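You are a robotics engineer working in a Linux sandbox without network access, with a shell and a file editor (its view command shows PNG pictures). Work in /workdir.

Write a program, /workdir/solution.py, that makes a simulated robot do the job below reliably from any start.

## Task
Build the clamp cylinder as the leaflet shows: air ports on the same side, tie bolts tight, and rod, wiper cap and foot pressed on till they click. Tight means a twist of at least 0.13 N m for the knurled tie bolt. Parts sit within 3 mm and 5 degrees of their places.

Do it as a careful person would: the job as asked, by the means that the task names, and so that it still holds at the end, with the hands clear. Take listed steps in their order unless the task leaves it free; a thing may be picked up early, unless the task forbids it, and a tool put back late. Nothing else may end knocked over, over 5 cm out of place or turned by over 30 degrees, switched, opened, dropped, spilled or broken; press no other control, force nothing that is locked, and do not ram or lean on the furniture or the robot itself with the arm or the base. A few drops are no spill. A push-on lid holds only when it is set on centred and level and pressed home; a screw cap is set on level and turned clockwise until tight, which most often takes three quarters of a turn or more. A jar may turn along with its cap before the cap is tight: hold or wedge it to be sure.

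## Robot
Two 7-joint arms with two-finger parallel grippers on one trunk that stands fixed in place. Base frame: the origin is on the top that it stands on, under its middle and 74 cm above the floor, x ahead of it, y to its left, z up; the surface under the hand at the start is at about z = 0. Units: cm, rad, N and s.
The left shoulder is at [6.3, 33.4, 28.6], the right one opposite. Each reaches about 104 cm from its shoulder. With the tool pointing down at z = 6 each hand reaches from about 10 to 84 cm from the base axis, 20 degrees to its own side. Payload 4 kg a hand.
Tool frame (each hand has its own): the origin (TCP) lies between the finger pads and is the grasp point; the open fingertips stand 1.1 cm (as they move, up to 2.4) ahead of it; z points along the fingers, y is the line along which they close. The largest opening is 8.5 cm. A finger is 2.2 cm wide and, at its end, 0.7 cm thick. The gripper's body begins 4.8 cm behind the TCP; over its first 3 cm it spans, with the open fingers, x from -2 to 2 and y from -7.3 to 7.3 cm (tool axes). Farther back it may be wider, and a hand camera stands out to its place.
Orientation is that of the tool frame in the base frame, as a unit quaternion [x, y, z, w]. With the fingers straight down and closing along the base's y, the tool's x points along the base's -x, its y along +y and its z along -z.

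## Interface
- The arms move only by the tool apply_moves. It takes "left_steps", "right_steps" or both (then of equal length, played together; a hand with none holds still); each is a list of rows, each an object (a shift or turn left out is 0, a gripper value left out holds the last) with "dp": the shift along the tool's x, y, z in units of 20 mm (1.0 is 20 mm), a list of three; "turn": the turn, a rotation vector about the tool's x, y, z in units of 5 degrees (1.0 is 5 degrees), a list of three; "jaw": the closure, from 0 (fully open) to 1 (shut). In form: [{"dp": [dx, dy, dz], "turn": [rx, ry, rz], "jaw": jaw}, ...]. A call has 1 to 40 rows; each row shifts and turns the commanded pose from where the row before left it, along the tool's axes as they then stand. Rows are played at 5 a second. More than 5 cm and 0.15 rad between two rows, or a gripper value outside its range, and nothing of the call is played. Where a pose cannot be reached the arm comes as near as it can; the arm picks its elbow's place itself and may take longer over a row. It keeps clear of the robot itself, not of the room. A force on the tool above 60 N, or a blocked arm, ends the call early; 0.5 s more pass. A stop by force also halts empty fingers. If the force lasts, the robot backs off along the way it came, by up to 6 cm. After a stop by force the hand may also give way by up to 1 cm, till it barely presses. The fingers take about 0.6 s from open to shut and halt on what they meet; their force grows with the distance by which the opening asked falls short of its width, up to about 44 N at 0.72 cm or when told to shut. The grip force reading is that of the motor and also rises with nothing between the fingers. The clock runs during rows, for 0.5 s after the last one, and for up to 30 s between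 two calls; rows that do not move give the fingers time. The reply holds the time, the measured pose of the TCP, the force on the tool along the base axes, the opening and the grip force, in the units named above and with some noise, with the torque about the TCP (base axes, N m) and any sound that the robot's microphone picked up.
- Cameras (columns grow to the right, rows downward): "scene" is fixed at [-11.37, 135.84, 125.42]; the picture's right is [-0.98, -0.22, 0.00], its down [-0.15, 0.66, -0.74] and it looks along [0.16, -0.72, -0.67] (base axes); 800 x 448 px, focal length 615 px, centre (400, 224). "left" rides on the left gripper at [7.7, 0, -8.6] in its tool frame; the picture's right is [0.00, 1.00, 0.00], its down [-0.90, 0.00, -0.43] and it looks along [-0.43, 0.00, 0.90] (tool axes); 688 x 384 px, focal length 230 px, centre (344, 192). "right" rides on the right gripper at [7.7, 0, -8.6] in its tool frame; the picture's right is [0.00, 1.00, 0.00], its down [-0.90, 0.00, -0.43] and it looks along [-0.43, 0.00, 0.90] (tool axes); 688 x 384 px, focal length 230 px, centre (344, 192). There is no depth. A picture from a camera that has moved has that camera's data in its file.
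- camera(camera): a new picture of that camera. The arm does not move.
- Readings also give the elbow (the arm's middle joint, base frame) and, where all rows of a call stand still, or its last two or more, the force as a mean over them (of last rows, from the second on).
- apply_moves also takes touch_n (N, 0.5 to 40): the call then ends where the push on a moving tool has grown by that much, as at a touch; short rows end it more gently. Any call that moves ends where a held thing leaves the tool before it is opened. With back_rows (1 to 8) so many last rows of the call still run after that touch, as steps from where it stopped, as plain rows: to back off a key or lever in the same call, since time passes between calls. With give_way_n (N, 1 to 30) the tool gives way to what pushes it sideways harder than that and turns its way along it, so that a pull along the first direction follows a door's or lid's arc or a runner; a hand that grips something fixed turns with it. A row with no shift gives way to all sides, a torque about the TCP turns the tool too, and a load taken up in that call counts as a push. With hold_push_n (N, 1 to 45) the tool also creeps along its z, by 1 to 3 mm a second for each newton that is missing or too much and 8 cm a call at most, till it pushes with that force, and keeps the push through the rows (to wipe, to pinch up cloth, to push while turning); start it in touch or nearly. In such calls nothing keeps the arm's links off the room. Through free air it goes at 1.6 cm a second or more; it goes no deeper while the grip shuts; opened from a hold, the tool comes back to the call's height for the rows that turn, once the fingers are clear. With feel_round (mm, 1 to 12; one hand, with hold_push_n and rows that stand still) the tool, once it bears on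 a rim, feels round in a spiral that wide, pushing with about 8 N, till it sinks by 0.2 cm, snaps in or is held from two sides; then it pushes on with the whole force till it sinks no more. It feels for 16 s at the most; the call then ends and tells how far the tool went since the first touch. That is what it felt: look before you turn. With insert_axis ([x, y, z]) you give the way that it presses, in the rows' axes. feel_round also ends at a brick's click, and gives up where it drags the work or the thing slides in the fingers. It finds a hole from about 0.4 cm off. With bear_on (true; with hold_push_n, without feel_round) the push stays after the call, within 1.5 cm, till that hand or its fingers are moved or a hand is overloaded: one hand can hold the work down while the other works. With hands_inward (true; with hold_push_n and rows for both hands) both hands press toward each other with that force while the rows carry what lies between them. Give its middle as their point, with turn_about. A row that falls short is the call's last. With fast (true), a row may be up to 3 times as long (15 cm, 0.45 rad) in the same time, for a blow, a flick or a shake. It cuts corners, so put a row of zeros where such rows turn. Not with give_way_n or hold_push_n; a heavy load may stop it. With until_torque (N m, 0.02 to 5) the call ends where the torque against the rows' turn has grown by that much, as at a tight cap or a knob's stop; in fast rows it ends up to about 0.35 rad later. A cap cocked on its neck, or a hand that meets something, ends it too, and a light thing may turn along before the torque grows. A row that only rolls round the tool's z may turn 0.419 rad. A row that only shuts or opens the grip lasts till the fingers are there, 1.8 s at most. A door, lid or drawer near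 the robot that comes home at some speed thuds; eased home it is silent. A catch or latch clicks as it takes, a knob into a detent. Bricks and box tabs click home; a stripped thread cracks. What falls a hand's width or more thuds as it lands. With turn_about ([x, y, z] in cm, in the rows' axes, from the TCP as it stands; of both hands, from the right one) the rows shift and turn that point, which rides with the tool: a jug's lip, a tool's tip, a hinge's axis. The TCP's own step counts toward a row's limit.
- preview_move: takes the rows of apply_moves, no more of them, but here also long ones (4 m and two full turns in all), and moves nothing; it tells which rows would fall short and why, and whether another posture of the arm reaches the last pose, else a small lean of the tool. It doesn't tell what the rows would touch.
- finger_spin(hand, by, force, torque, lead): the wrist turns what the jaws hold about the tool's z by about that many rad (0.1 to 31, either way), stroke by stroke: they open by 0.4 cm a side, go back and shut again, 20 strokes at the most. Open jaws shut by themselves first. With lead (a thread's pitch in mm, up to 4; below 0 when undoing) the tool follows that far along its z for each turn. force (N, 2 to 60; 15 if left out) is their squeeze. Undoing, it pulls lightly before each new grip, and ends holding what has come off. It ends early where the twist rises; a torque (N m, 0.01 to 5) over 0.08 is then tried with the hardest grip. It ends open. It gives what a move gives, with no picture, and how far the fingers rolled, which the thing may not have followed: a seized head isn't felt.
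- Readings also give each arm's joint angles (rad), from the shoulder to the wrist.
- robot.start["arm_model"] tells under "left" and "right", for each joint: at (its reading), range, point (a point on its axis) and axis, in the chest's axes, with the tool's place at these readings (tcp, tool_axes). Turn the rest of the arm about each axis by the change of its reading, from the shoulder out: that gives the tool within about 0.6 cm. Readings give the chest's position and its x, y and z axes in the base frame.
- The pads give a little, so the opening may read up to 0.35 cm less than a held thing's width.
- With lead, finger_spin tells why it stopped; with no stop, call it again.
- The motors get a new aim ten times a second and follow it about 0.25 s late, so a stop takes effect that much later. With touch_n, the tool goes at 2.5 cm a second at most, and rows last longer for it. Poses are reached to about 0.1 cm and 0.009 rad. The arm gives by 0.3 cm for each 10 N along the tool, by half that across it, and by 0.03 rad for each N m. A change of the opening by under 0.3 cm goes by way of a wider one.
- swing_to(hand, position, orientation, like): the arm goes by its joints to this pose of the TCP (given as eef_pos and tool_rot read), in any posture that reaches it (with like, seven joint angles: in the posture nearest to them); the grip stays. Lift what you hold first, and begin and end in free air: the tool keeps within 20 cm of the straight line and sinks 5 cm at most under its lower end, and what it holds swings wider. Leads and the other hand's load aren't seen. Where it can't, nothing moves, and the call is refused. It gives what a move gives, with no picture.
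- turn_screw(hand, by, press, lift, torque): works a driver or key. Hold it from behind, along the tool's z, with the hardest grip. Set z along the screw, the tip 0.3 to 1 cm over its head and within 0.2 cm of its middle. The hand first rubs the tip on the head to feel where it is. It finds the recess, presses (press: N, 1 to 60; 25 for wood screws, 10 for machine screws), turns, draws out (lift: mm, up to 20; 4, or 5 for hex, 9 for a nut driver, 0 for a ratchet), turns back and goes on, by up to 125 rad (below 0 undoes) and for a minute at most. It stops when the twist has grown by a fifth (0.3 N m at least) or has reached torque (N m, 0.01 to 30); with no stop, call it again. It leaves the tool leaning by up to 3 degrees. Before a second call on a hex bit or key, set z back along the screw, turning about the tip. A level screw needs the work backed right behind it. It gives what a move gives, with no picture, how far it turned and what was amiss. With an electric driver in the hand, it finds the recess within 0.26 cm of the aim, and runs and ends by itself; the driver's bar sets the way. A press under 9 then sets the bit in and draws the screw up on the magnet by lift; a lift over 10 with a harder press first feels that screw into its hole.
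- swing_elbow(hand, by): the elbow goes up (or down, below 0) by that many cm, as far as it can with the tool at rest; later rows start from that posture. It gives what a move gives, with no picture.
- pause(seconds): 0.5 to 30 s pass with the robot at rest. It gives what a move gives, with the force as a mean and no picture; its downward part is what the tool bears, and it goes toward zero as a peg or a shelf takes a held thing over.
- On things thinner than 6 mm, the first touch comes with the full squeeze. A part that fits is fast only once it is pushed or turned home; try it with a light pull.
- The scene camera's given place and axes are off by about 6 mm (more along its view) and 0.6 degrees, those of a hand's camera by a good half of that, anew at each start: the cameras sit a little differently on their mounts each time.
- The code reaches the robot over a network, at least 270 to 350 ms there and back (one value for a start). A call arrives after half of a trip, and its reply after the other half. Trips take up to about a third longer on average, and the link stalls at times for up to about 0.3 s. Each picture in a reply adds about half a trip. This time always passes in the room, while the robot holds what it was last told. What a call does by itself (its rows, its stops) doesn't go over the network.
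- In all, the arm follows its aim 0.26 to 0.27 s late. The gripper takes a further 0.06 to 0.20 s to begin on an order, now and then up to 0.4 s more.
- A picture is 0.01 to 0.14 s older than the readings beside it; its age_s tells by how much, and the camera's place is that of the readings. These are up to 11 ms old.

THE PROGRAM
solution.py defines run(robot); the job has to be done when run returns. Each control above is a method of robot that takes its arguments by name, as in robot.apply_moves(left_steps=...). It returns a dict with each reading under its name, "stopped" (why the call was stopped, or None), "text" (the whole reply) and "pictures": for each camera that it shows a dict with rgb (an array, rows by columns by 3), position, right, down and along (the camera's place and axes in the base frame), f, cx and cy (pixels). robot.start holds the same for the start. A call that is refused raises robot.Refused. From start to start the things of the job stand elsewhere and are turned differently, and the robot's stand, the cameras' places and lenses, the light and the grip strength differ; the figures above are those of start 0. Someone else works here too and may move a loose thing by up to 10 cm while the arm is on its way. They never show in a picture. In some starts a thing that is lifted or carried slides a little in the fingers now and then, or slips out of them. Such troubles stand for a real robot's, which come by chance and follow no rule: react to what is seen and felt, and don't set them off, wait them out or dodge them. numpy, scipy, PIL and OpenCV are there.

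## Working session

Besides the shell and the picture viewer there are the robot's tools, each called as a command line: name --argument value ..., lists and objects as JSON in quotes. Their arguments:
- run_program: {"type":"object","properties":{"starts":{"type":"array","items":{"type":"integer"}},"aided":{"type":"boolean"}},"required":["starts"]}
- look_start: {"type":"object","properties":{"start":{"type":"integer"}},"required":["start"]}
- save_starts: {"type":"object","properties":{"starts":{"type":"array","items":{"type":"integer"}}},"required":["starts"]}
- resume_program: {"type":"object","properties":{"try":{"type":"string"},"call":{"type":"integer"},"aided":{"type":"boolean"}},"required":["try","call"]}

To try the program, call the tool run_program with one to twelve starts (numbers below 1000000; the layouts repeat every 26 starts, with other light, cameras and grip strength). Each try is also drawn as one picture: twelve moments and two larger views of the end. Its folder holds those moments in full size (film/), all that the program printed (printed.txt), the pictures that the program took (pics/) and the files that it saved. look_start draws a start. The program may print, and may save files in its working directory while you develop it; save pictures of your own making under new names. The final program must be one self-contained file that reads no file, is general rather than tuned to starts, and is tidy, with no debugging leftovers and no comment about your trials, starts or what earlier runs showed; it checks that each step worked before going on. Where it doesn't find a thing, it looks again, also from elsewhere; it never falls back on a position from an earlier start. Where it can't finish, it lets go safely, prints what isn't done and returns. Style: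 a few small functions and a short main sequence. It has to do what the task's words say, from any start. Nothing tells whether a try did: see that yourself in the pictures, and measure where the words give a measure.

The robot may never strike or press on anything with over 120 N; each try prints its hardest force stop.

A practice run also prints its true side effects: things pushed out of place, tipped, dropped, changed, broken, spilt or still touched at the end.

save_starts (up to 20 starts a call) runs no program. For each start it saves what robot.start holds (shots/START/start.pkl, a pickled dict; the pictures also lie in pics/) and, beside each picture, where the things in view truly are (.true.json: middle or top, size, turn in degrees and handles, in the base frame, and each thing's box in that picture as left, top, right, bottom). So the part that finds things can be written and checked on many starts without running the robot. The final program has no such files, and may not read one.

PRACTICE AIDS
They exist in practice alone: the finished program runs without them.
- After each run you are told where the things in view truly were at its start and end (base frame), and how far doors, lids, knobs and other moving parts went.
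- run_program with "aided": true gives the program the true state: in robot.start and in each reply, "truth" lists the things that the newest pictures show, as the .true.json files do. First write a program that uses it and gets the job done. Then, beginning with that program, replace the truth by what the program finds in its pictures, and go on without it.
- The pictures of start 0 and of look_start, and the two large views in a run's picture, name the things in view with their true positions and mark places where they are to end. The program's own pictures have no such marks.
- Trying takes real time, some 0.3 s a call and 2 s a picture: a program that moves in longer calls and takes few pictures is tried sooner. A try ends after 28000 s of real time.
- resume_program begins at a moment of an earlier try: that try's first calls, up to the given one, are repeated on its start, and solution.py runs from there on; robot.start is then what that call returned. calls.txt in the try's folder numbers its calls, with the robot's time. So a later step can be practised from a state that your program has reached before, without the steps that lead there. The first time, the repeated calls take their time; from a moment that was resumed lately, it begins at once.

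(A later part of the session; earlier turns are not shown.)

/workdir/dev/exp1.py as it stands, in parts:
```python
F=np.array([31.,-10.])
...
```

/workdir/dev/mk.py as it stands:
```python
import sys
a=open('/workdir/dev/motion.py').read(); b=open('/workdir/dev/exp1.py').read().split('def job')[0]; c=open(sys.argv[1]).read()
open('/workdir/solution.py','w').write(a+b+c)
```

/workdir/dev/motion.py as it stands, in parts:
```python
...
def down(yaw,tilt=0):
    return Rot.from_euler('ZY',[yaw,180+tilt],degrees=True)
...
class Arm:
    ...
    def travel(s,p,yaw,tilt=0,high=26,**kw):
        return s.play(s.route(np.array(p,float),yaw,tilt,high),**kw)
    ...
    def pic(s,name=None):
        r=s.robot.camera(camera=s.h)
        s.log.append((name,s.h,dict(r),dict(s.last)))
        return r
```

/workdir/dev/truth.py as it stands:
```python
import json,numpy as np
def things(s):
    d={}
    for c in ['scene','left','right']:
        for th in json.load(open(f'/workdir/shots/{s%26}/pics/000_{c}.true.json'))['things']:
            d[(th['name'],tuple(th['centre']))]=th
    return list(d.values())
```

View /workdir/runs/012_start4/film.png

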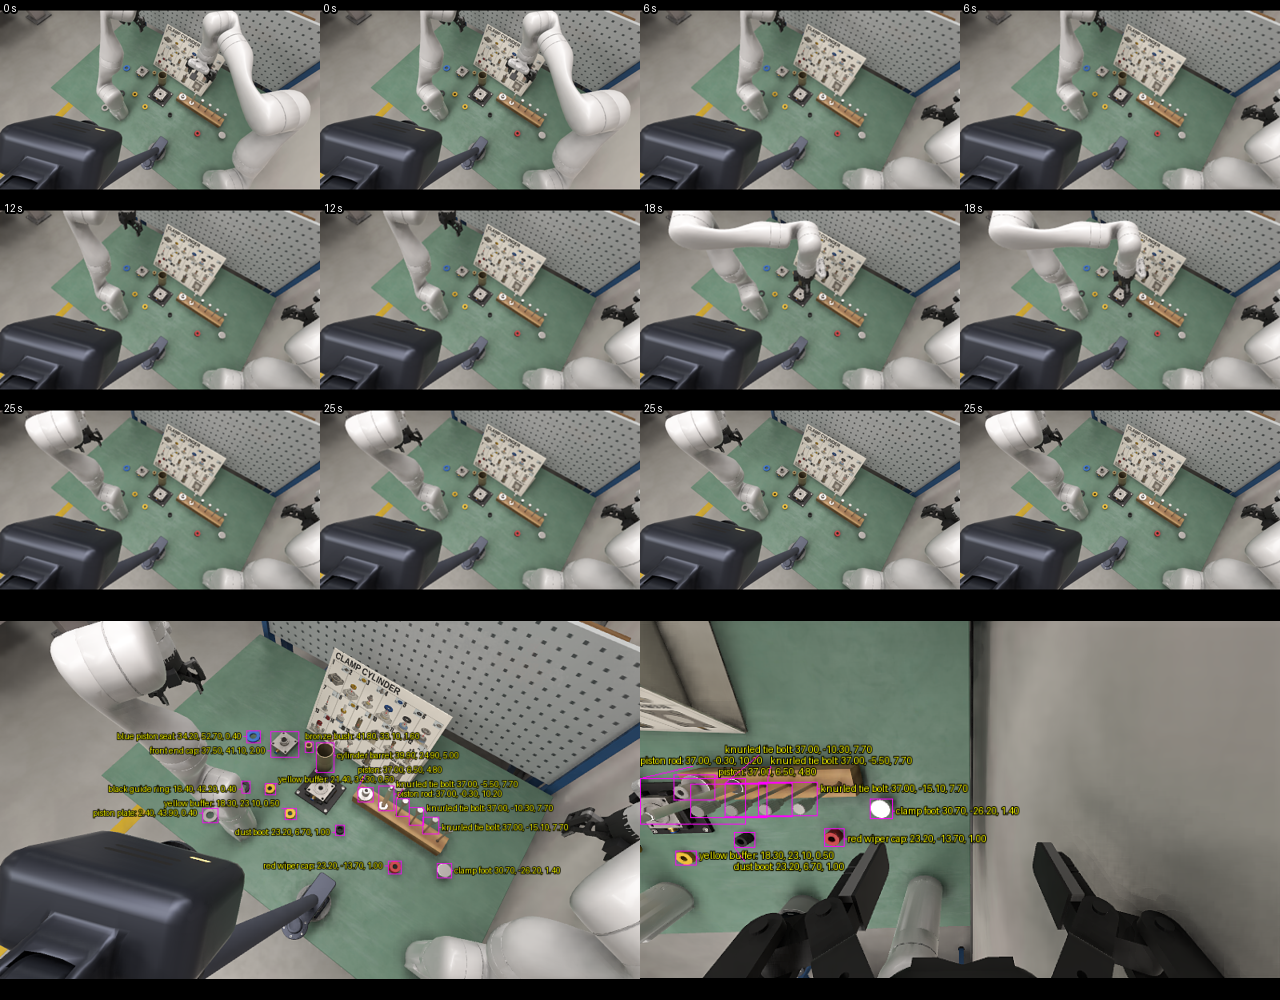

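```bash
cd /workdir && grep -v "fine" runs/012_start42/printed.txt | cut -c1-170 | sed -n 8,82p
```

```text
l jaw 1.0 gap 3.37 43.0 [36.6  29.65  5.08] [-0.4 -0.6 -0.5]  
   TRUTH [[30.4, -9.8, 15.5], -91.0, 0, [13.5, 17.5]]
l [ 30.94 -10.03  17.08] err [-0.03 -0.08  0.18] F [ 0.8  0.2 -2.2] gap 3.37 t 51.8 stopped in row 7 (left hand): the force on the tool changed by as much as was asked; t
  bottom at [ 30.94 -10.06  12.18] [ 0.8  0.2 -2.2]
l [ 30.91 -10.11  17.26] err [ 0.1   0.1  -0.09] F [-2.3 -0.5  6.2] gap 3.27 t 69.3  {'the left tool went since the first touch': [0.08, 0.1, -0.08]}
[31.01526089 -9.98027604 12.08997608]
   TRUTH [[30.4, -9.8, 14.2], -99.0, 0, [12.2, 16.1]]
== pick knurled tie bolt 32.0
r jaw 1.0 gap 1.81 42.5 [ 37.03 -35.48  16.96] [-0.3  1.1 -0.3]  
  bottom at [ 33.26 -13.24  13.11] [-0.3  1.1 -0.8]
  bottom at [ 33.71 -12.73   3.21] [ 0.2  0.2 -0.1]
r [ 33.81 -12.8   17.95] err [0.   0.   1.44] F [ 0.9 -0.8 -0.2] gap 1.81 t 103.5 stopped in row 4 (right hand): the force on the tool changed by as much as was asked; th
  bottom at [ 33.77 -12.79   2.43] [ 0.9 -0.8 -0.2]
   TRUTH [[33.8, -12.8, 10.1], -177.0, 0, [2.4, 17.8]]
   TRUTH [[30.5, -9.8, 14.2], -93.0, 0, [12.2, 16.1]]
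strokes 13.1 [ 33.83 -12.83  19.43] -176.8 [ 1.1  0.9 -0.7] Mz -0.01 2.54 0.0  
strokes 11.8 [ 33.72 -12.71  19.13] -176.9 [-0.1  0.5 -0.8] Mz -0.01 2.54 0.0  
strokes 11.9 [ 33.77 -12.73  19.29] -176.9 [-0.1 -0.3 -0.5] Mz -0.01 2.54 0.1  
strokes 12.2 [ 33.76 -12.75  19.07] -177.1 [ 0.3 -0.1  0.9] Mz -0.04 2.54 0.0  
strokes 11.8 [ 33.77 -12.8   19.  ] -176.9 [-0.2  0.1 -0.5] Mz 0.02 2.54 0.1  
strokes 11.9 [ 33.74 -12.71  18.91] -177.1 [ 0.6 -0.1  0. ] Mz -0.02 2.54 0.1  
strokes 11.6 [ 33.71 -12.73  18.81] -176.9 [-0.1  0.1 -0.7] Mz 0.0 2.54 0.0  
strokes 11.9 [ 33.76 -12.78  18.81] -177.0 [ 0.2 -0.3  0.2] Mz 0.01 2.54 0.0  
   TRUTH [[33.8, -12.8, 9.5], 121.0, 0, [1.8, 17.2]]
stroke 2.5 [ 33.76 -12.69  18.72] 87.7 [0.7 0.5 0.4] Mz -0.04 1.73 9.0  
   TRUTH [[33.8, -12.8, 9.5], 50.0, 0, [1.8, 17.2]]
stroke 2.6 [ 33.8  -12.7   18.72] 88.1 [-1.2  1.6  2.9] Mz 0.01 1.78 8.6  
   TRUTH [[33.8, -12.9, 9.5], 38.0, 0, [1.8, 17.2]]
r jaw 1.0 gap 1.76 42.9 [ 33.78 -12.79  18.74] [ 0.5 -0.8  0. ]  
nudge 1.4 [ 33.78 -12.8   18.73] 177.4 [ 1.1 -0.2  0.6] Mz 0.05 1.76 42.2  
nudge 1.5 [ 33.78 -12.8   18.73] 172.2 [-0.7 -1.7  0.3] Mz 0.06 1.76 43.1  
nudge 1.4 [ 33.76 -12.79  18.73] 166.7 [-0.3 -1.5 -0.8] Mz 0.09 1.76 42.8  
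nudge 1.5 [ 33.77 -12.73  18.76] 161.1 [-0.9 -1.6  0. ] Mz 0.09 1.76 43.0  
   TRUTH [[33.8, -12.8, 9.5], 16.0, 0, [1.8, 17.2]]
nudge 2.0 [ 33.8  -12.81  18.7 ] 155.7 [-1.6 -1.1  0.2] Mz 0.09 1.76 43.3  
nudge 1.6 [ 33.77 -12.81  18.7 ] 150.3 [-1.8 -0.6  0. ] Mz 0.17 1.76 42.5  
nudge 1.4 [ 33.78 -12.81  18.71] 144.8 [ 0.5 -1.8 -0.2] Mz 0.18 1.76 43.2  
nudge 1.5 [ 33.78 -12.78  18.72] 139.1 [-1.5 -0.2 -0.2] Mz 0.05 1.81 43.2  
   TRUTH [[33.7, -12.8, 9.5], -1.0, 0, [1.8, 17.2]]
nudge 1.9 [ 33.78 -12.72  18.75] 133.8 [-0.8 -1.2 -0.6] Mz 0.18 1.81 42.4  
nudge 1.5 [ 33.77 -12.76  18.73] 128.2 [-0.5 -0.9  0.1] Mz 0.12 1.81 43.3  
nudge 1.5 [ 33.77 -12.77  18.73] 122.7 [-1.5 -0.9 -1. ] Mz 0.16 1.74 42.8  
nudge 1.5 [ 33.78 -12.81  18.73] 117.3 [ 0.3 -0.9  1. ] Mz 0.12 1.74 42.4  
   TRUTH [[33.7, -12.8, 9.5], -5.0, 0, [1.8, 17.2]]
nudge 2.0 [ 33.77 -12.76  18.73] 111.8 [-1.2 -2.8  0.3] Mz 0.15 1.74 42.6  
nudge 1.5 [ 33.77 -12.76  18.73] 106.3 [ 0.  -0.9 -0.2] Mz 0.12 1.74 42.8  
nudge 2.2 [ 33.77 -12.77  18.73] 100.9 [ 0.  -0.6  0.4] Mz 0.19 1.8 42.1  
nudge 1.5 [ 33.74 -12.72  18.73] 95.4 [ 0.2  1.3 -0.1] Mz 0.2 1.8 43.1  
   TRUTH [[33.7, -12.8, 9.4], -16.0, 0, [1.7, 17.1]]
== pick knurled tie bolt 258.3
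r jaw 1.0 gap 1.8 43.4 [ 37.06 -40.28  16.92] [-0.8 -0.5  0.5]  
r [28.44 -7.08 30.03] err [0.03 0.04 0.17] F [ 0.3  0.6 -1.1] gap 1.8 t 279.2 stopped in row 7 (right hand): the force on the tool changed by as much as was asked; the  
  bottom at [28.43 -7.03 13.28] [ 0.3  0.6 -1.1]
r [28.47 -7.04 30.2 ] err [ 0.2  -0.01 -4.63] F [ 0.6  0.2 -0.1] gap 1.8 t 289.7  {'the right tool went since the first touch': [0.16, 0.0, -4.58]}
felt [28.59531251 -7.14469557  8.65033315] 289.7
  bottom at [28.3  -7.12  3.26] [1.5 2.5 3.4]
r [28.21 -7.4  17.83] err [-0.04  0.01  1.55] F [1.6 2.1 0.6] gap 1.8 t 298.8 stopped in row 4 (right hand): the force on the tool changed by as much as was asked; the  
  bottom at [28.13 -7.38  2.46] [1.6 2.1 0.6]
   TRUTH [[28.1, -7.3, 10.2], -177.0, 1, [2.5, 17.9]]
   TRUTH [[30.4, -10.2, 14.4], -90.0, 5, [12.0, 16.8]]
strokes 12.1 [28.27 -7.45 19.47] -176.8 [ 0.2 -0.4  0.6] Mz 0.0 2.49 0.1  
strokes 11.3 [28.27 -7.29 19.24] -177.3 [ 0.1  0.1 -0.6] Mz -0.02 2.49 0.0  
strokes 11.1 [28.23 -7.34 19.12] -177.0 [-0.2  0.  -0.4] Mz 0.02 2.55 0.1  
strokes 11.6 [28.28 -7.13 19.01] -176.7 [ 0.1  0.1 -0.4] Mz -0.01 2.55 0.0  
strokes 11.7 [28.18 -7.34 19.11] -177.0 [ 0.7 -0.2 -1.5] Mz 0.01 2.55 0.0  
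strokes 11.3 [28.29 -7.28 18.88] -177.0 [0.4 0.8 0.2] Mz 0.01 2.55 0.0  
strokes 10.9 [28.26 -7.2  18.78] -177.1 [ 0.  -0.3  0.1] Mz -0.03 2.52 0.1  
strokes 11.4 [28.24 -7.25 18.84] -177.0 [-0.2 -0.8 -0.5] Mz 0.01 2.52 0.0  
   TRUTH [[28.2, -7.2, 9.9], -153.0, 0, [2.2, 17.6]]
spin 14.8 [28.26 -7.16 18.66] 173.9 [-0.3  1.   0. ] Mz -0.03 2.74 0.1 the twist at the wrist rose to the torque asked for {'fingers rolled': 0.593, 'strokes': 2}
   TRUTH [[28.2, -7.2, 9.9], -174.0, 0, [2.2, 17.6]]
6, -0.04, -0.09]
right_moment: [0.01, 0.02, -0.03]
right_finger_gap: 2.74
right_gripper_force: 0.1
```

```bash
cd /workdir
python3 - <<'EOF'
import sys; sys.path.insert(0,'dev')
from truth import things
import numpy as np,pickle,cv2
lo=[];hi=[]
for s in range(26):
    T=things(s); f=[t['centre'][1] for t in T if t['name']=='piston'][0]+13.5
    ys=[t['centre'][1]-f for t in T]; lo.append(round(min(ys)));hi.append(round(max(ys)))
print(lo,hi)
log=pickle.load(open('runs/012_start19/log.pkl','rb'))
ims=[cv2.putText(r['pictures'][h]['rgb'][...,::-1].copy(),h+n,(5,20),0,.6,(0,0,255),2) for n,h,r,l in log][:8]
cv2.imwrite('tmp/m.png',np.vstack([np.hstack(ims[i:i+2]) for i in range(0,8,2)]))
EOF
```

```text
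[-40, -35, -40, -35, -46, -35, -37, -40, -40, -35, -47, -50, -40, -39, -48, -39, -49, -37, -35, -50, -41, -38, -46, -42, -38, -35] [35, 42, 27, 51, 33, 26, 32, 51, 34, 38, 52, 41, 36, 42, 46, 45, 40, 47, 44, 44, 33, 39, 48, 41, 40, 40]
```

View /workdir/tmp/m.png

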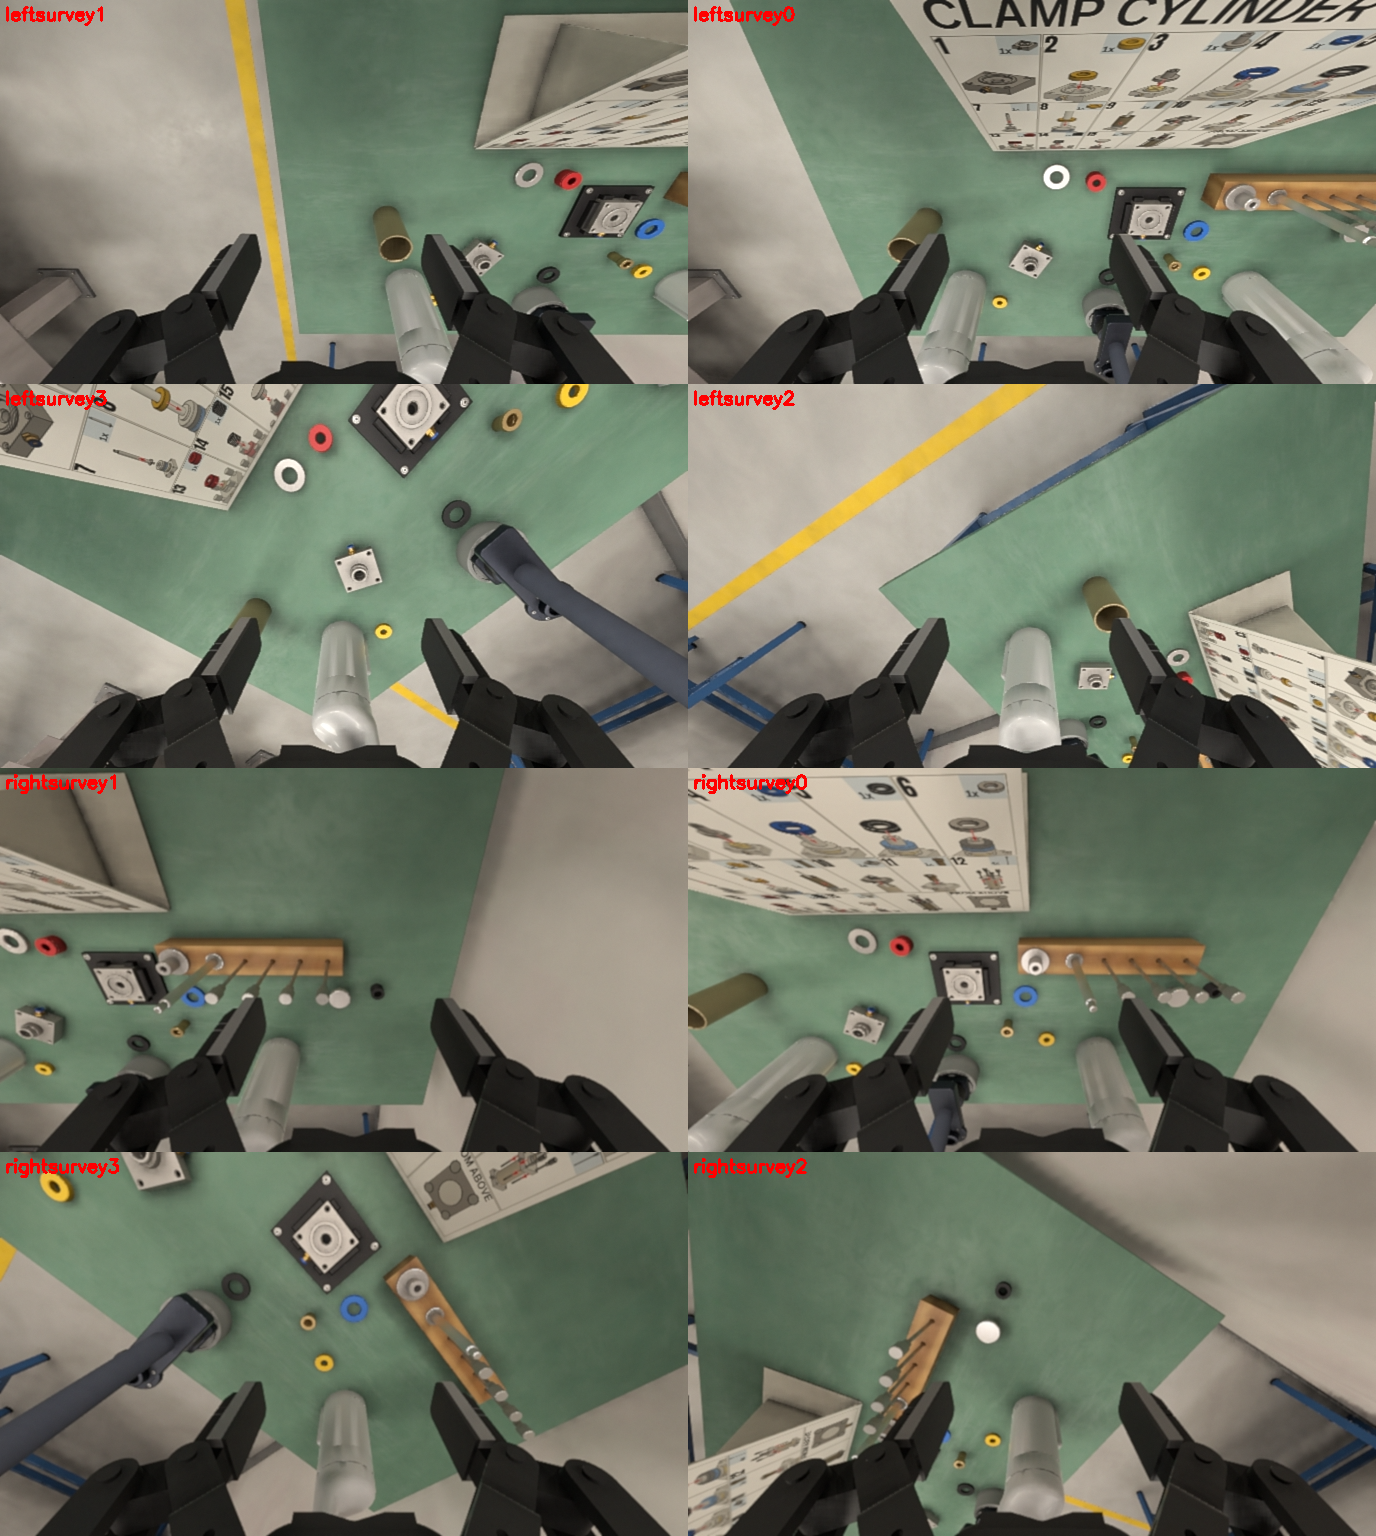

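```bash
cd /workdir && cat > dev/data.py <<'EOF'
import pickle,glob,json,numpy as np,sys
sys.path.insert(0,'/workdir/dev')
from truth import things
def shots():
    """yield (start,name,hand,picture,readings,truth)"""
    for d in sorted(glob.glob('/workdir/shots/*'),key=lambda p:int(p.split('/')[-1])):
        s=int(d.split('/')[-1]); r=pickle.load(open(d+'/start.pkl','rb'))
        for h in('left','right'): yield s,'start',h,r['pictures'][h],r,things(s)
def logged(pattern):
    for f in sorted(glob.glob(f'/workdir/runs/{pattern}/log.pkl')):
        s=int(f.split('start')[-1].split('/')[0])
        for e in pickle.load(open(f,'rb')):
            if len(e)==4: n,h,r,l=e; yield s,n,h,r['pictures'][h],l,r.get('truth',[])
EOF
cat > tmp/crops.py <<'EOF'
import sys; sys.path.insert(0,'dev')
from data import *; import cv2,itertools,collections
C=collections.defaultdict(list); tabs=[]
for s,n,h,p,r,T in itertools.chain(shots(),logged('012_*')):
    if not(n=='start' or n.startswith('survey')): continue
    im=p['rgb'].astype(np.float32)
    g=(im[...,1]>1.12*im[...,0])&(im[...,1]>1.08*im[...,2])&(im[...,1]>40)
    tab=np.median(im[g],0); tabs.append((s,h,tab,g.mean()))
    A=np.array([p['right'],p['down'],p['along']])
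    for t in T:
        q=A@(np.array(t['centre'])-p['position']); u=q[:2]/q[2]*p['f']+[344,192]
        if q[2]>0 and 30<u[0]<658 and 30<u[1]<230 and np.hypot(*(np.array(t['centre'])-p['position'])[:2])<30:
            w=max(t['size'])*.8/q[2]*p['f']
            M=np.float32([[w/32,0,u[0]-w],[0,w/32,u[1]-w]])
            C[t['name']].append(cv2.warpAffine(p['rgb'],M,(64,64),flags=cv2.WARP_INVERSE_MAP|cv2.INTER_CUBIC))
T=np.array([t[2] for t in tabs]); print(T.min(0),T.max(0),np.percentile(T[:,0]/T[:,1],[0,5,50,95,100]),np.percentile(T[:,2]/T[:,1],[0,5,50,95,100]))
rows=[]
for k,v in C.items():
    if 'bolt' in k or 'rod' in k or 'leaf' in k: continue
    idx=np.linspace(0,len(v)-1,22).astype(int); rows.append(np.hstack([v[i] for i in idx])); print(k,len(v))
cv2.imwrite('tmp/m.png',np.vstack(rows)[...,::-1])
EOF
python3 tmp/crops.py
```

```text
[73. 94. 78.] [133. 161. 145.] [0.7227723  0.74956293 0.81147832 0.85918102 0.87313432] [0.77868855 0.79252136 0.84702179 0.90954098 0.92380953]
blue piston seal 33
cylinder barrel 33
front end cap 25
bronze bush 32
piston 62
yellow buffer 50
dust boot 32
clamp foot 25
red wiper cap 28
black guide ring 25
piston plate 20
```

View /workdir/tmp/m.png

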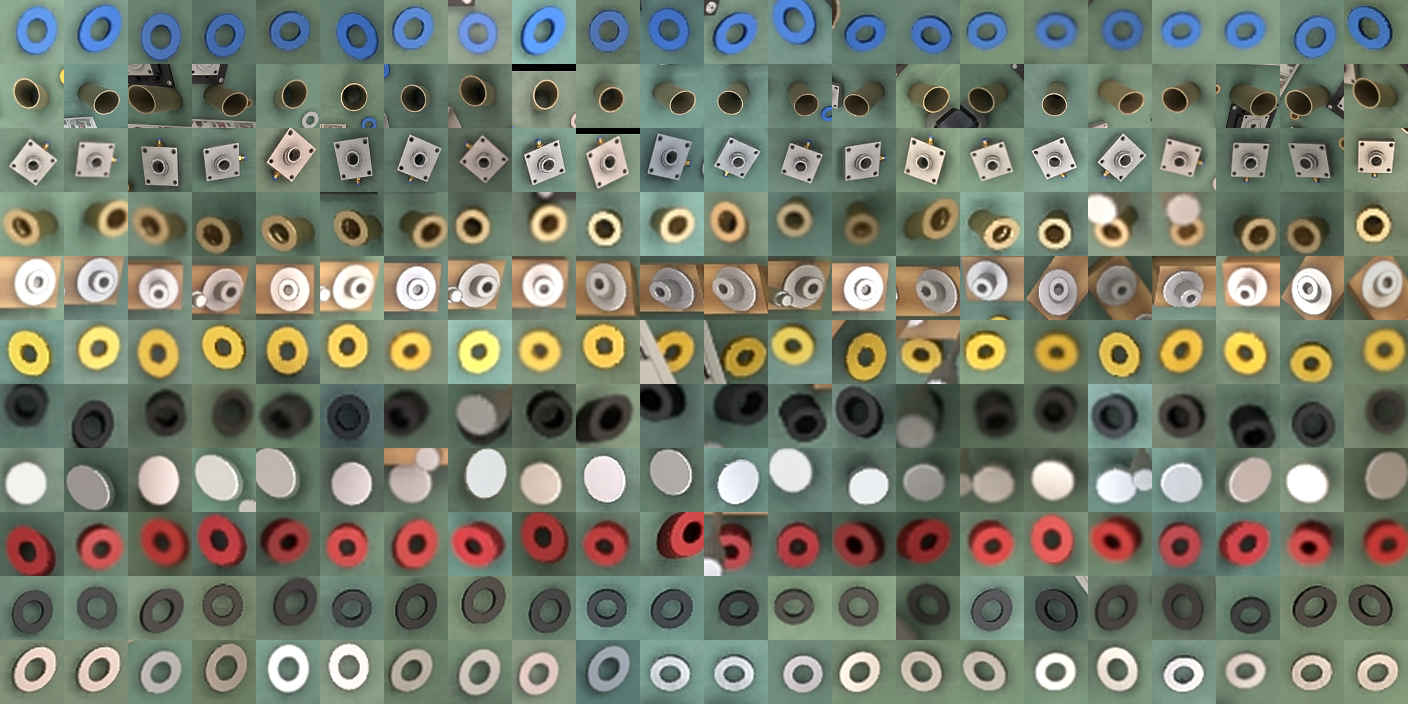

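```bash
cd /workdir && cat > tmp/zoom.py <<'EOF'
import sys; sys.path.insert(0,'dev')
from data import *; import cv2
pat,suffix=sys.argv[1],sys.argv[2]
ims=[]
for s,n,h,p,r,T in logged(pat):
    if n.endswith(suffix):
        c=p['rgb'][70:290,234:454]; c=cv2.resize(c,None,fx=1.6,fy=1.6,interpolation=cv2.INTER_CUBIC)[...,::-1].copy()
        ims.append(cv2.putText(c,n,(5,15),0,.5,(0,0,255),1))
while len(ims)%4: ims.append(ims[0]*0)
cv2.imwrite(sys.argv[3],np.vstack([np.hstack(ims[i:i+4]) for i in range(0,len(ims),4)]))
EOF
python3 tmp/zoom.py 008_start68 hover tmp/a.png; python3 tmp/zoom.py 008_start68 after tmp/b.png;  python3 tmp/zoom.py 008_start68 held tmp/c.png
```

```text
(no output)
```

View /workdir/tmp/a.png

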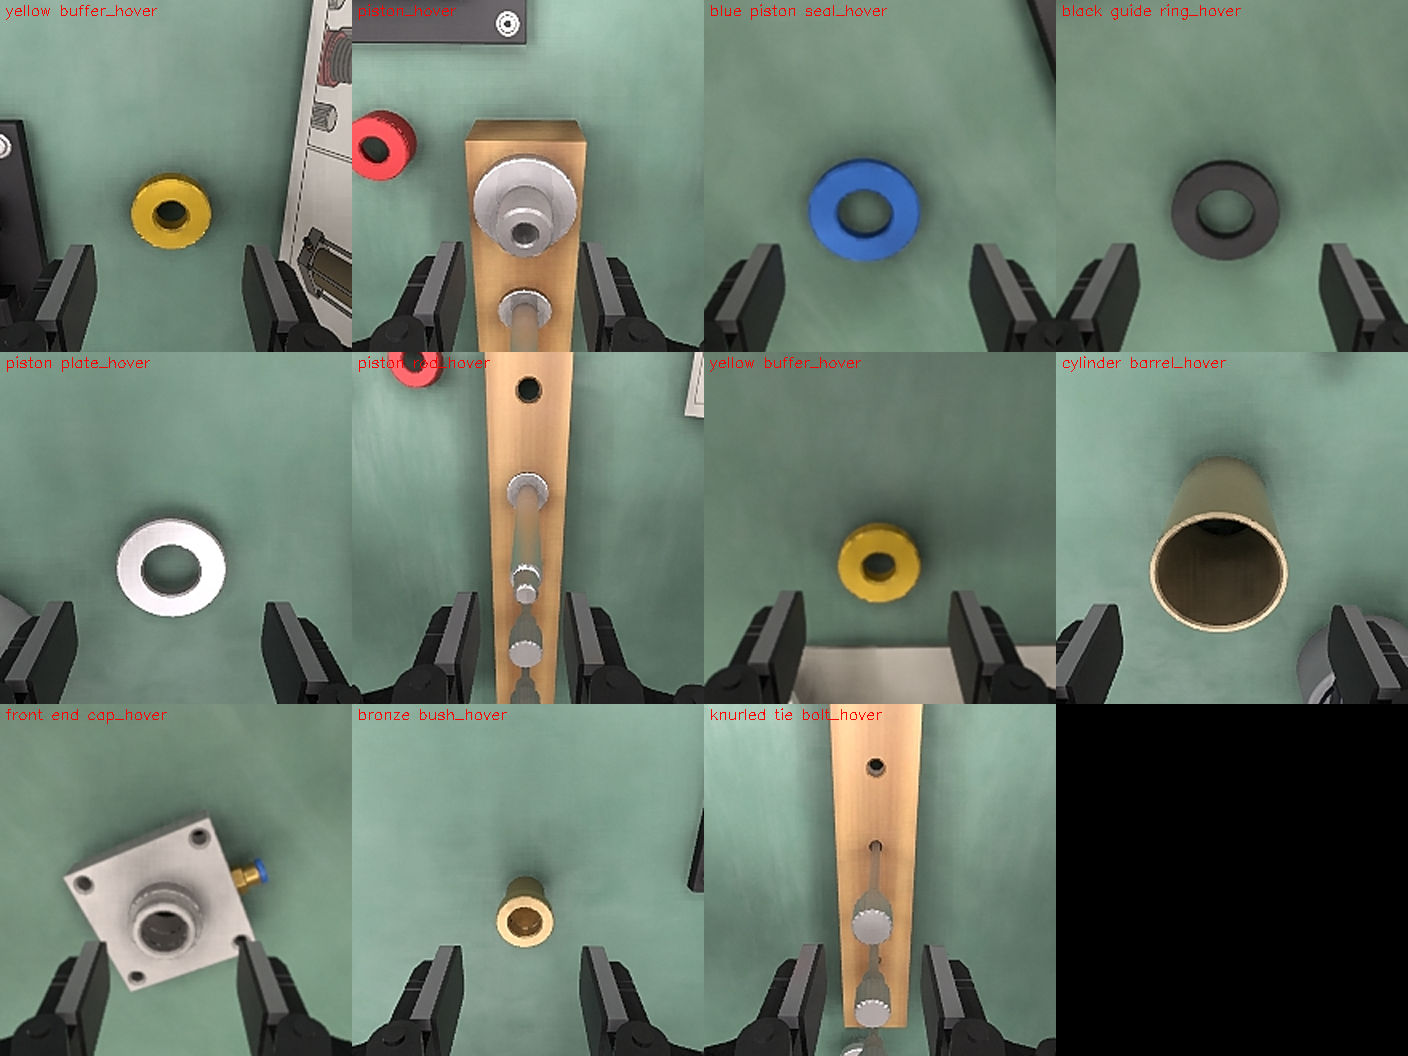

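View /workdir/tmp/b.png

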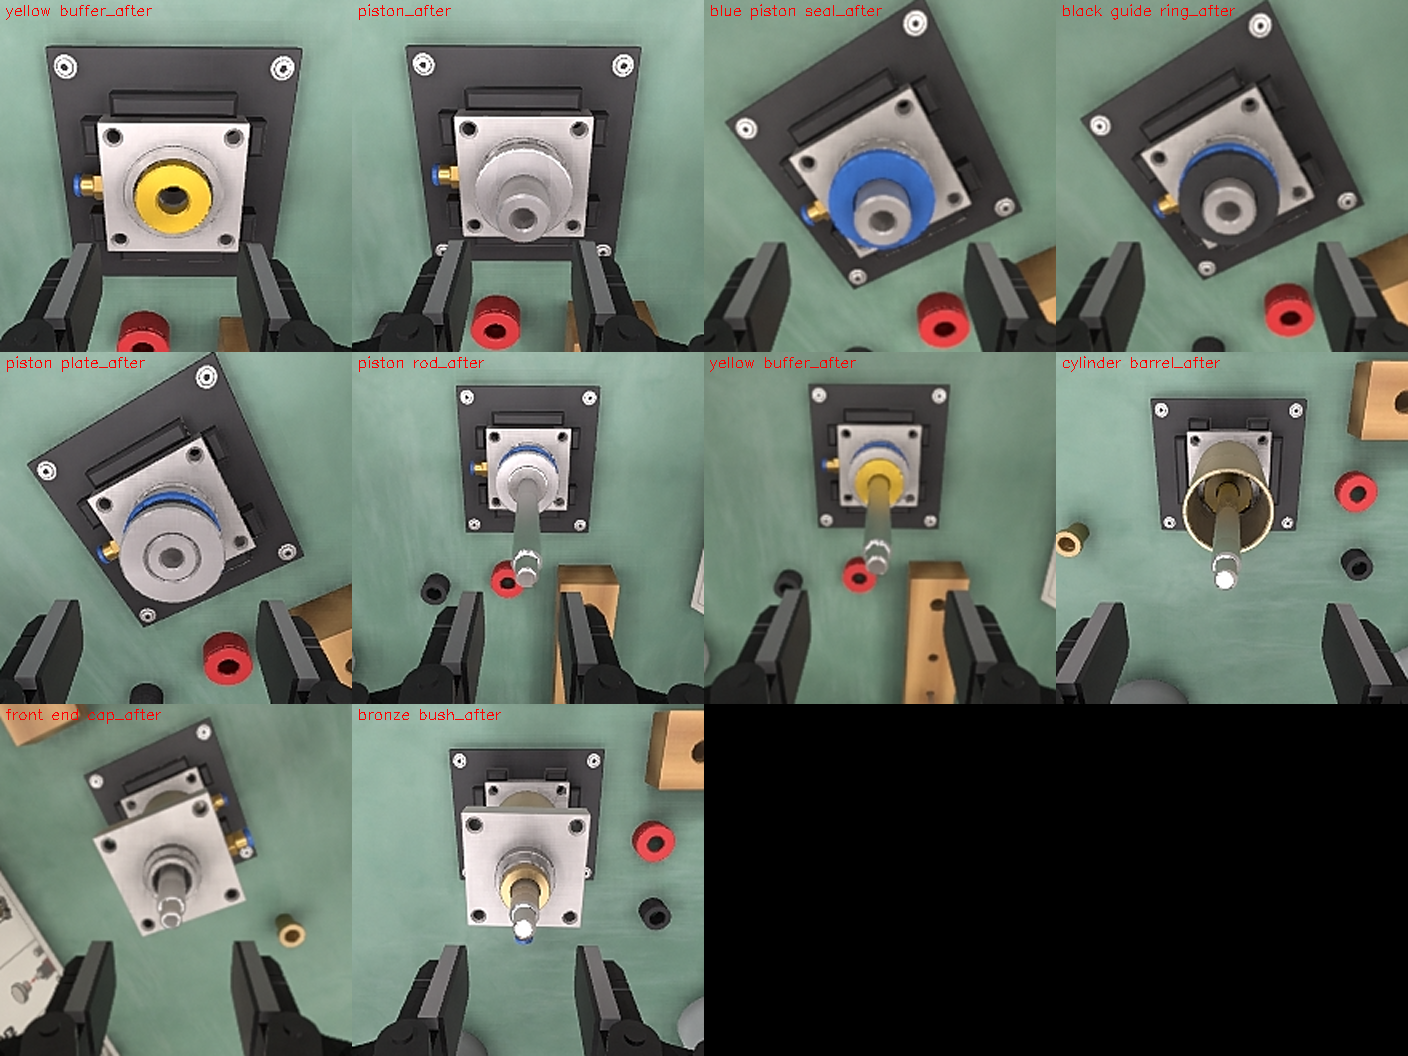

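View /workdir/tmp/c.png

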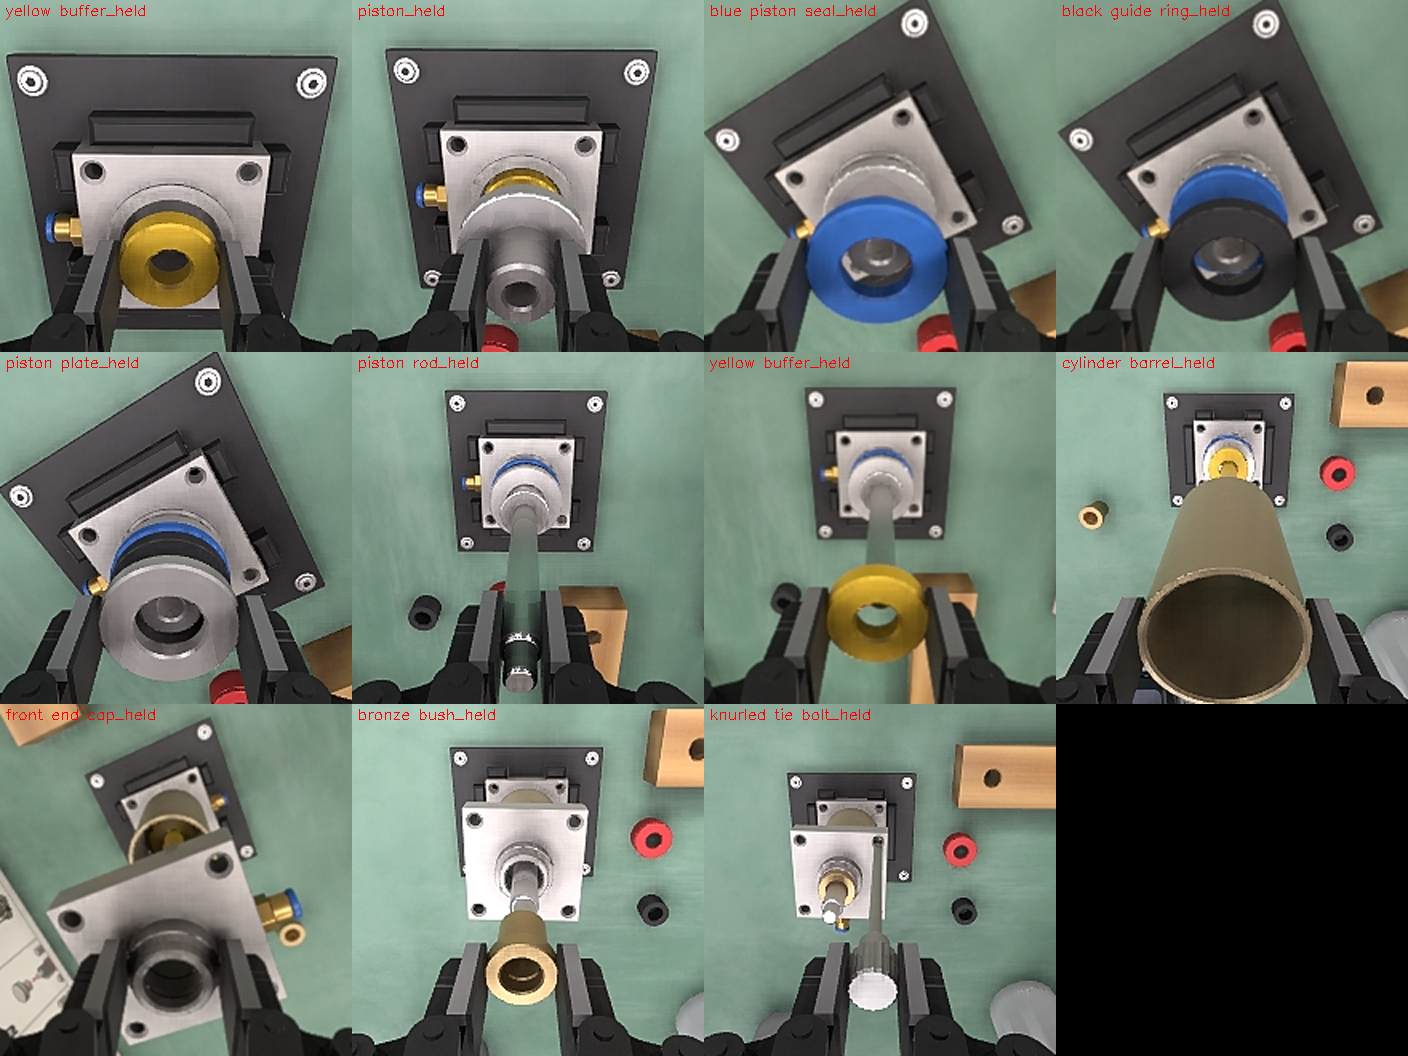

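```bash
cd /workdir && cat > tmp/col.py <<'EOF'
import sys; sys.path.insert(0,'dev')
from data import *; import cv2,itertools,collections
from scipy.spatial.transform import Rotation as Rot
np.set_printoptions(suppress=True,precision=2,linewidth=160)
M=[]
for s,n,h,p,r,T in shots():
    R=Rot.from_quat(r[h+'_tool_rot']); M.append(np.r_[R.inv().apply(np.array(p['position'])-r[h+'_eef_pos']),R.inv().apply(p['along'])*100,R.inv().apply(p['right'])*100])
print(np.mean(M,0),np.std(M,0))
G={'blue piston seal':(1.9,.8),'cylinder barrel':(1.5,10),'front end cap':(2.8,2.4),'bronze bush':(1.05,3.2),'piston':(1.9,4.8),'yellow buffer':(1.25,1),'dust boot':(1,2),'clamp foot':(1.2,2.7),'red wiper cap':(1.25,1.9),'black guide ring':(1.85,.8),'piston plate':(1.85,.8),'knurled tie bolt':(.3,15.4)}
C=collections.defaultdict(list)
for s,n,h,p,r,T in itertools.chain(shots(),logged('012_*'),logged('008_*')):
    if not(n=='start' or n.startswith('survey') or n.endswith('hover')): continue
    im=p['rgb'].astype(np.float32)
    g=(im[...,1]>1.1*im[...,0])&(im[...,1]>1.05*im[...,2])&(im[...,1]>40)
    tab=np.median(im[g],0); L=np.log(im+8)-np.log(tab+8); F=np.dstack([L[...,0]-L[...,1],L[...,2]-L[...,1],L.mean(2)])
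    A=np.array([p['right'],p['down'],p['along']])
    def samp(P):
        q=(P-p['position'])@A.T; u=(q[:,:2]/q[:,2:]*p['f']+[344,192]).astype(int)
        if (q[:,2]>0).all() and (u>5).all() and (u<[680,228]).all(): return np.median(F[u[:,1],u[:,0]],0)
    a=np.arange(16)*np.pi/8; ring=np.c_[np.cos(a),np.sin(a),0*a]
    C['table']+=list(F[g][::3000])
    for t in T:
        c=np.array([*t['centre'][:2],0])
        if t['name'] in G and np.hypot(*(c-p['position'])[:2])<28 and t['foot_top_z'][0]<2.5:
            rr,z=G[t['name']]; v=samp(c+ring*rr+[0,0,z])
            if v is not None: C[t['name']].append(v)
            if t['name']=='cylinder barrel':
                v=samp(c+ring*1.+[0,0,4]); 
                if v is not None: C['barrel side'].append(v)
            if t['name']=='piston' and abs(t['centre'][2]-4.8)<.1:
                v=samp(c+[0,-14,4]+ring*[1.5,9,0]); v2=samp(c+[-6,13.5,.7]+ring*5.5)
                if v is not None: C['wood'].append(v)
                if v2 is not None: C['plate'].append(v2)
for k,v in C.items(): v=np.array(v); print('%18s'%k,len(v),*[np.percentile(v[:,i],[3,15,50,85,97]) for i in range(3)])
EOF
python3 tmp/col.py
```

```text
[  7.69   0.01  -8.66 -43.05  -0.02  90.26  -0.02 100.     0.01] [0.05 0.07 0.06 0.08 0.1  0.04 0.11 0.   0.09]
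             table 6813 [-0.04 -0.02  0.    0.03  0.05] [-0.02 -0.01  0.    0.02  0.03] [-0.33 -0.16 -0.    0.12  0.22]
     yellow buffer 61 [0.26 0.28 0.36 0.4  0.41] [-1.03 -0.88 -0.7  -0.51 -0.42] [-0.3  -0.05  0.24  0.32  0.38]
  blue piston seal 34 [-0.35 -0.32 -0.22 -0.18 -0.15] [0.47 0.54 0.58 0.64 0.66] [-0.18 -0.09  0.05  0.1   0.14]
   cylinder barrel 33 [0.16 0.25 0.3  0.35 0.37] [-0.24 -0.23 -0.19 -0.14 -0.08] [-1.22 -1.16 -1.05 -0.93 -0.87]
       barrel side 41 [0.05 0.09 0.22 0.26 0.29] [-0.19 -0.17 -0.15 -0.03  0.03] [-1.58 -1.24 -0.42 -0.33 -0.29]
     front end cap 25 [0.23 0.23 0.24 0.25 0.26] [0.09 0.1  0.11 0.12 0.12] [0.29 0.35 0.42 0.5  0.53]
            piston 63 [0.17 0.22 0.24 0.25 0.27] [-0.15  0.1   0.11  0.14  0.17] [-0.37  0.25  0.49  0.66  0.79]
              wood 53 [0.38 0.41 0.43 0.45 0.48] [-0.25 -0.22 -0.15 -0.12 -0.09] [-0.07  0.01  0.1   0.19  0.24]
       bronze bush 39 [0.19 0.23 0.31 0.34 0.36] [-0.24 -0.19 -0.14 -0.1  -0.06] [-0.51 -0.18  0.07  0.45  0.53]
     red wiper cap 40 [0.5  0.97 1.08 1.2  1.24] [0.04 0.07 0.14 0.16 0.17] [-0.6  -0.23 -0.1   0.03  0.15]
  knurled tie bolt 129 [0.15 0.2  0.24 0.25 0.29] [-0.01  0.09  0.11  0.13  0.17] [0.11 0.29 0.41 0.64 0.77]
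             plate 30 [0.22 0.23 0.24 0.24 0.25] [0.11 0.12 0.14 0.14 0.15] [-0.68 -0.62 -0.57 -0.48 -0.41]
         dust boot 44 [0.06 0.1  0.21 0.24 0.24] [0.03 0.06 0.12 0.14 0.14] [-0.86 -0.75 -0.57 -0.41 -0.27]
        clamp foot 24 [0.16 0.19 0.23 0.25 0.25] [0.11 0.11 0.13 0.15 0.17] [0.34 0.4  0.58 0.77 0.83]
  black guide ring 27 [0.09 0.17 0.22 0.22 0.23] [0.07 0.1  0.13 0.14 0.15] [-0.66 -0.62 -0.52 -0.38 -0.32]
      piston plate 23 [0.17 0.19 0.23 0.24 0.25] [0.09 0.1  0.12 0.13 0.15] [0.26 0.37 0.48 0.64 0.73]
```

```bash
cd /workdir
cat > dev/exp3.py <<'EOF'
def job(robot,L,R):
    L.travel([36,40,30],180,high=34)
    for n,xy,h in (('red',(29.1,-21.7),1.9),('boot',(21.5,-23),2),('foot',(35.5,-58.8),2.7)):
        for y in (0,60) if n!='foot' else (180,-120):
            R.travel([*xy,h+6] if n=='foot' else [xy[0]-3,xy[1]+2,h+8],y if n=='foot' else y-150,high=24 if y in(0,180) else h+8,jaw=.3); R.pic(n+'_hover')
    R.travel([31,-10,14],-120,high=24)
    R0=down(-120); data=[]
    def go(*steps):
        rows=[{'dp':(R0.inv().apply(s)/2).tolist()} for s in steps]
        R.last=robot.apply_moves(right_steps=rows); go.c=go.c+np.sum(steps,0); e=R.pos-go.c
        data.append((steps,go.c,dict(R.last))); return ' %5.2f %5.2f %5.2f |'%tuple(e)
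    go.c=np.array([31,-10,14.])
    print('still',*[go([0,0,0]) for i in range(3)])
    print('updown',*[go([0,0,1],[0,0,0],[0,0,-.5],[0,0,-.5]) for i in range(5)])
    print('descend',*[go(*[[0,0,-.1]]*3) for i in range(6)])
    for ax,d in (('x',[.06,0,0]),('y',[0,.06,0])):
        print(ax+'+',*[go(d) for i in range(6)]); print(ax+'-',*[go(-np.array(d)) for i in range(6)])
        print('descend',*[go(*[[0,0,-.1]]*3) for i in range(3)])
    for k in range(2):
        print('diag',*[go([.6,.6,1.],[0,0,0],np.array([-.6,-.6,-.5])+[.05*k,-.05*k,0],[0,0,-.5]) for i in range(5)])
        print('descend',*[go(*[[0,0,-.1]]*3) for i in range(3)])
    w=lambda a:[[a,0,0],[-a,a,0],[-a,-a,0],[a,-a,0],[0,a,0]]
    print('shake',*[go(*(w(.4)+w(.2)+w(.1)+[[.05,0,0]])) for i in range(5)])
    print('descend',*[go(*[[0,0,-.1]]*3) for i in range(3)])
    pickle.dump(data,open('data.pkl','wb'))
EOF
python3 dev/mk.py dev/exp3.py
```

```text
(no output)
```

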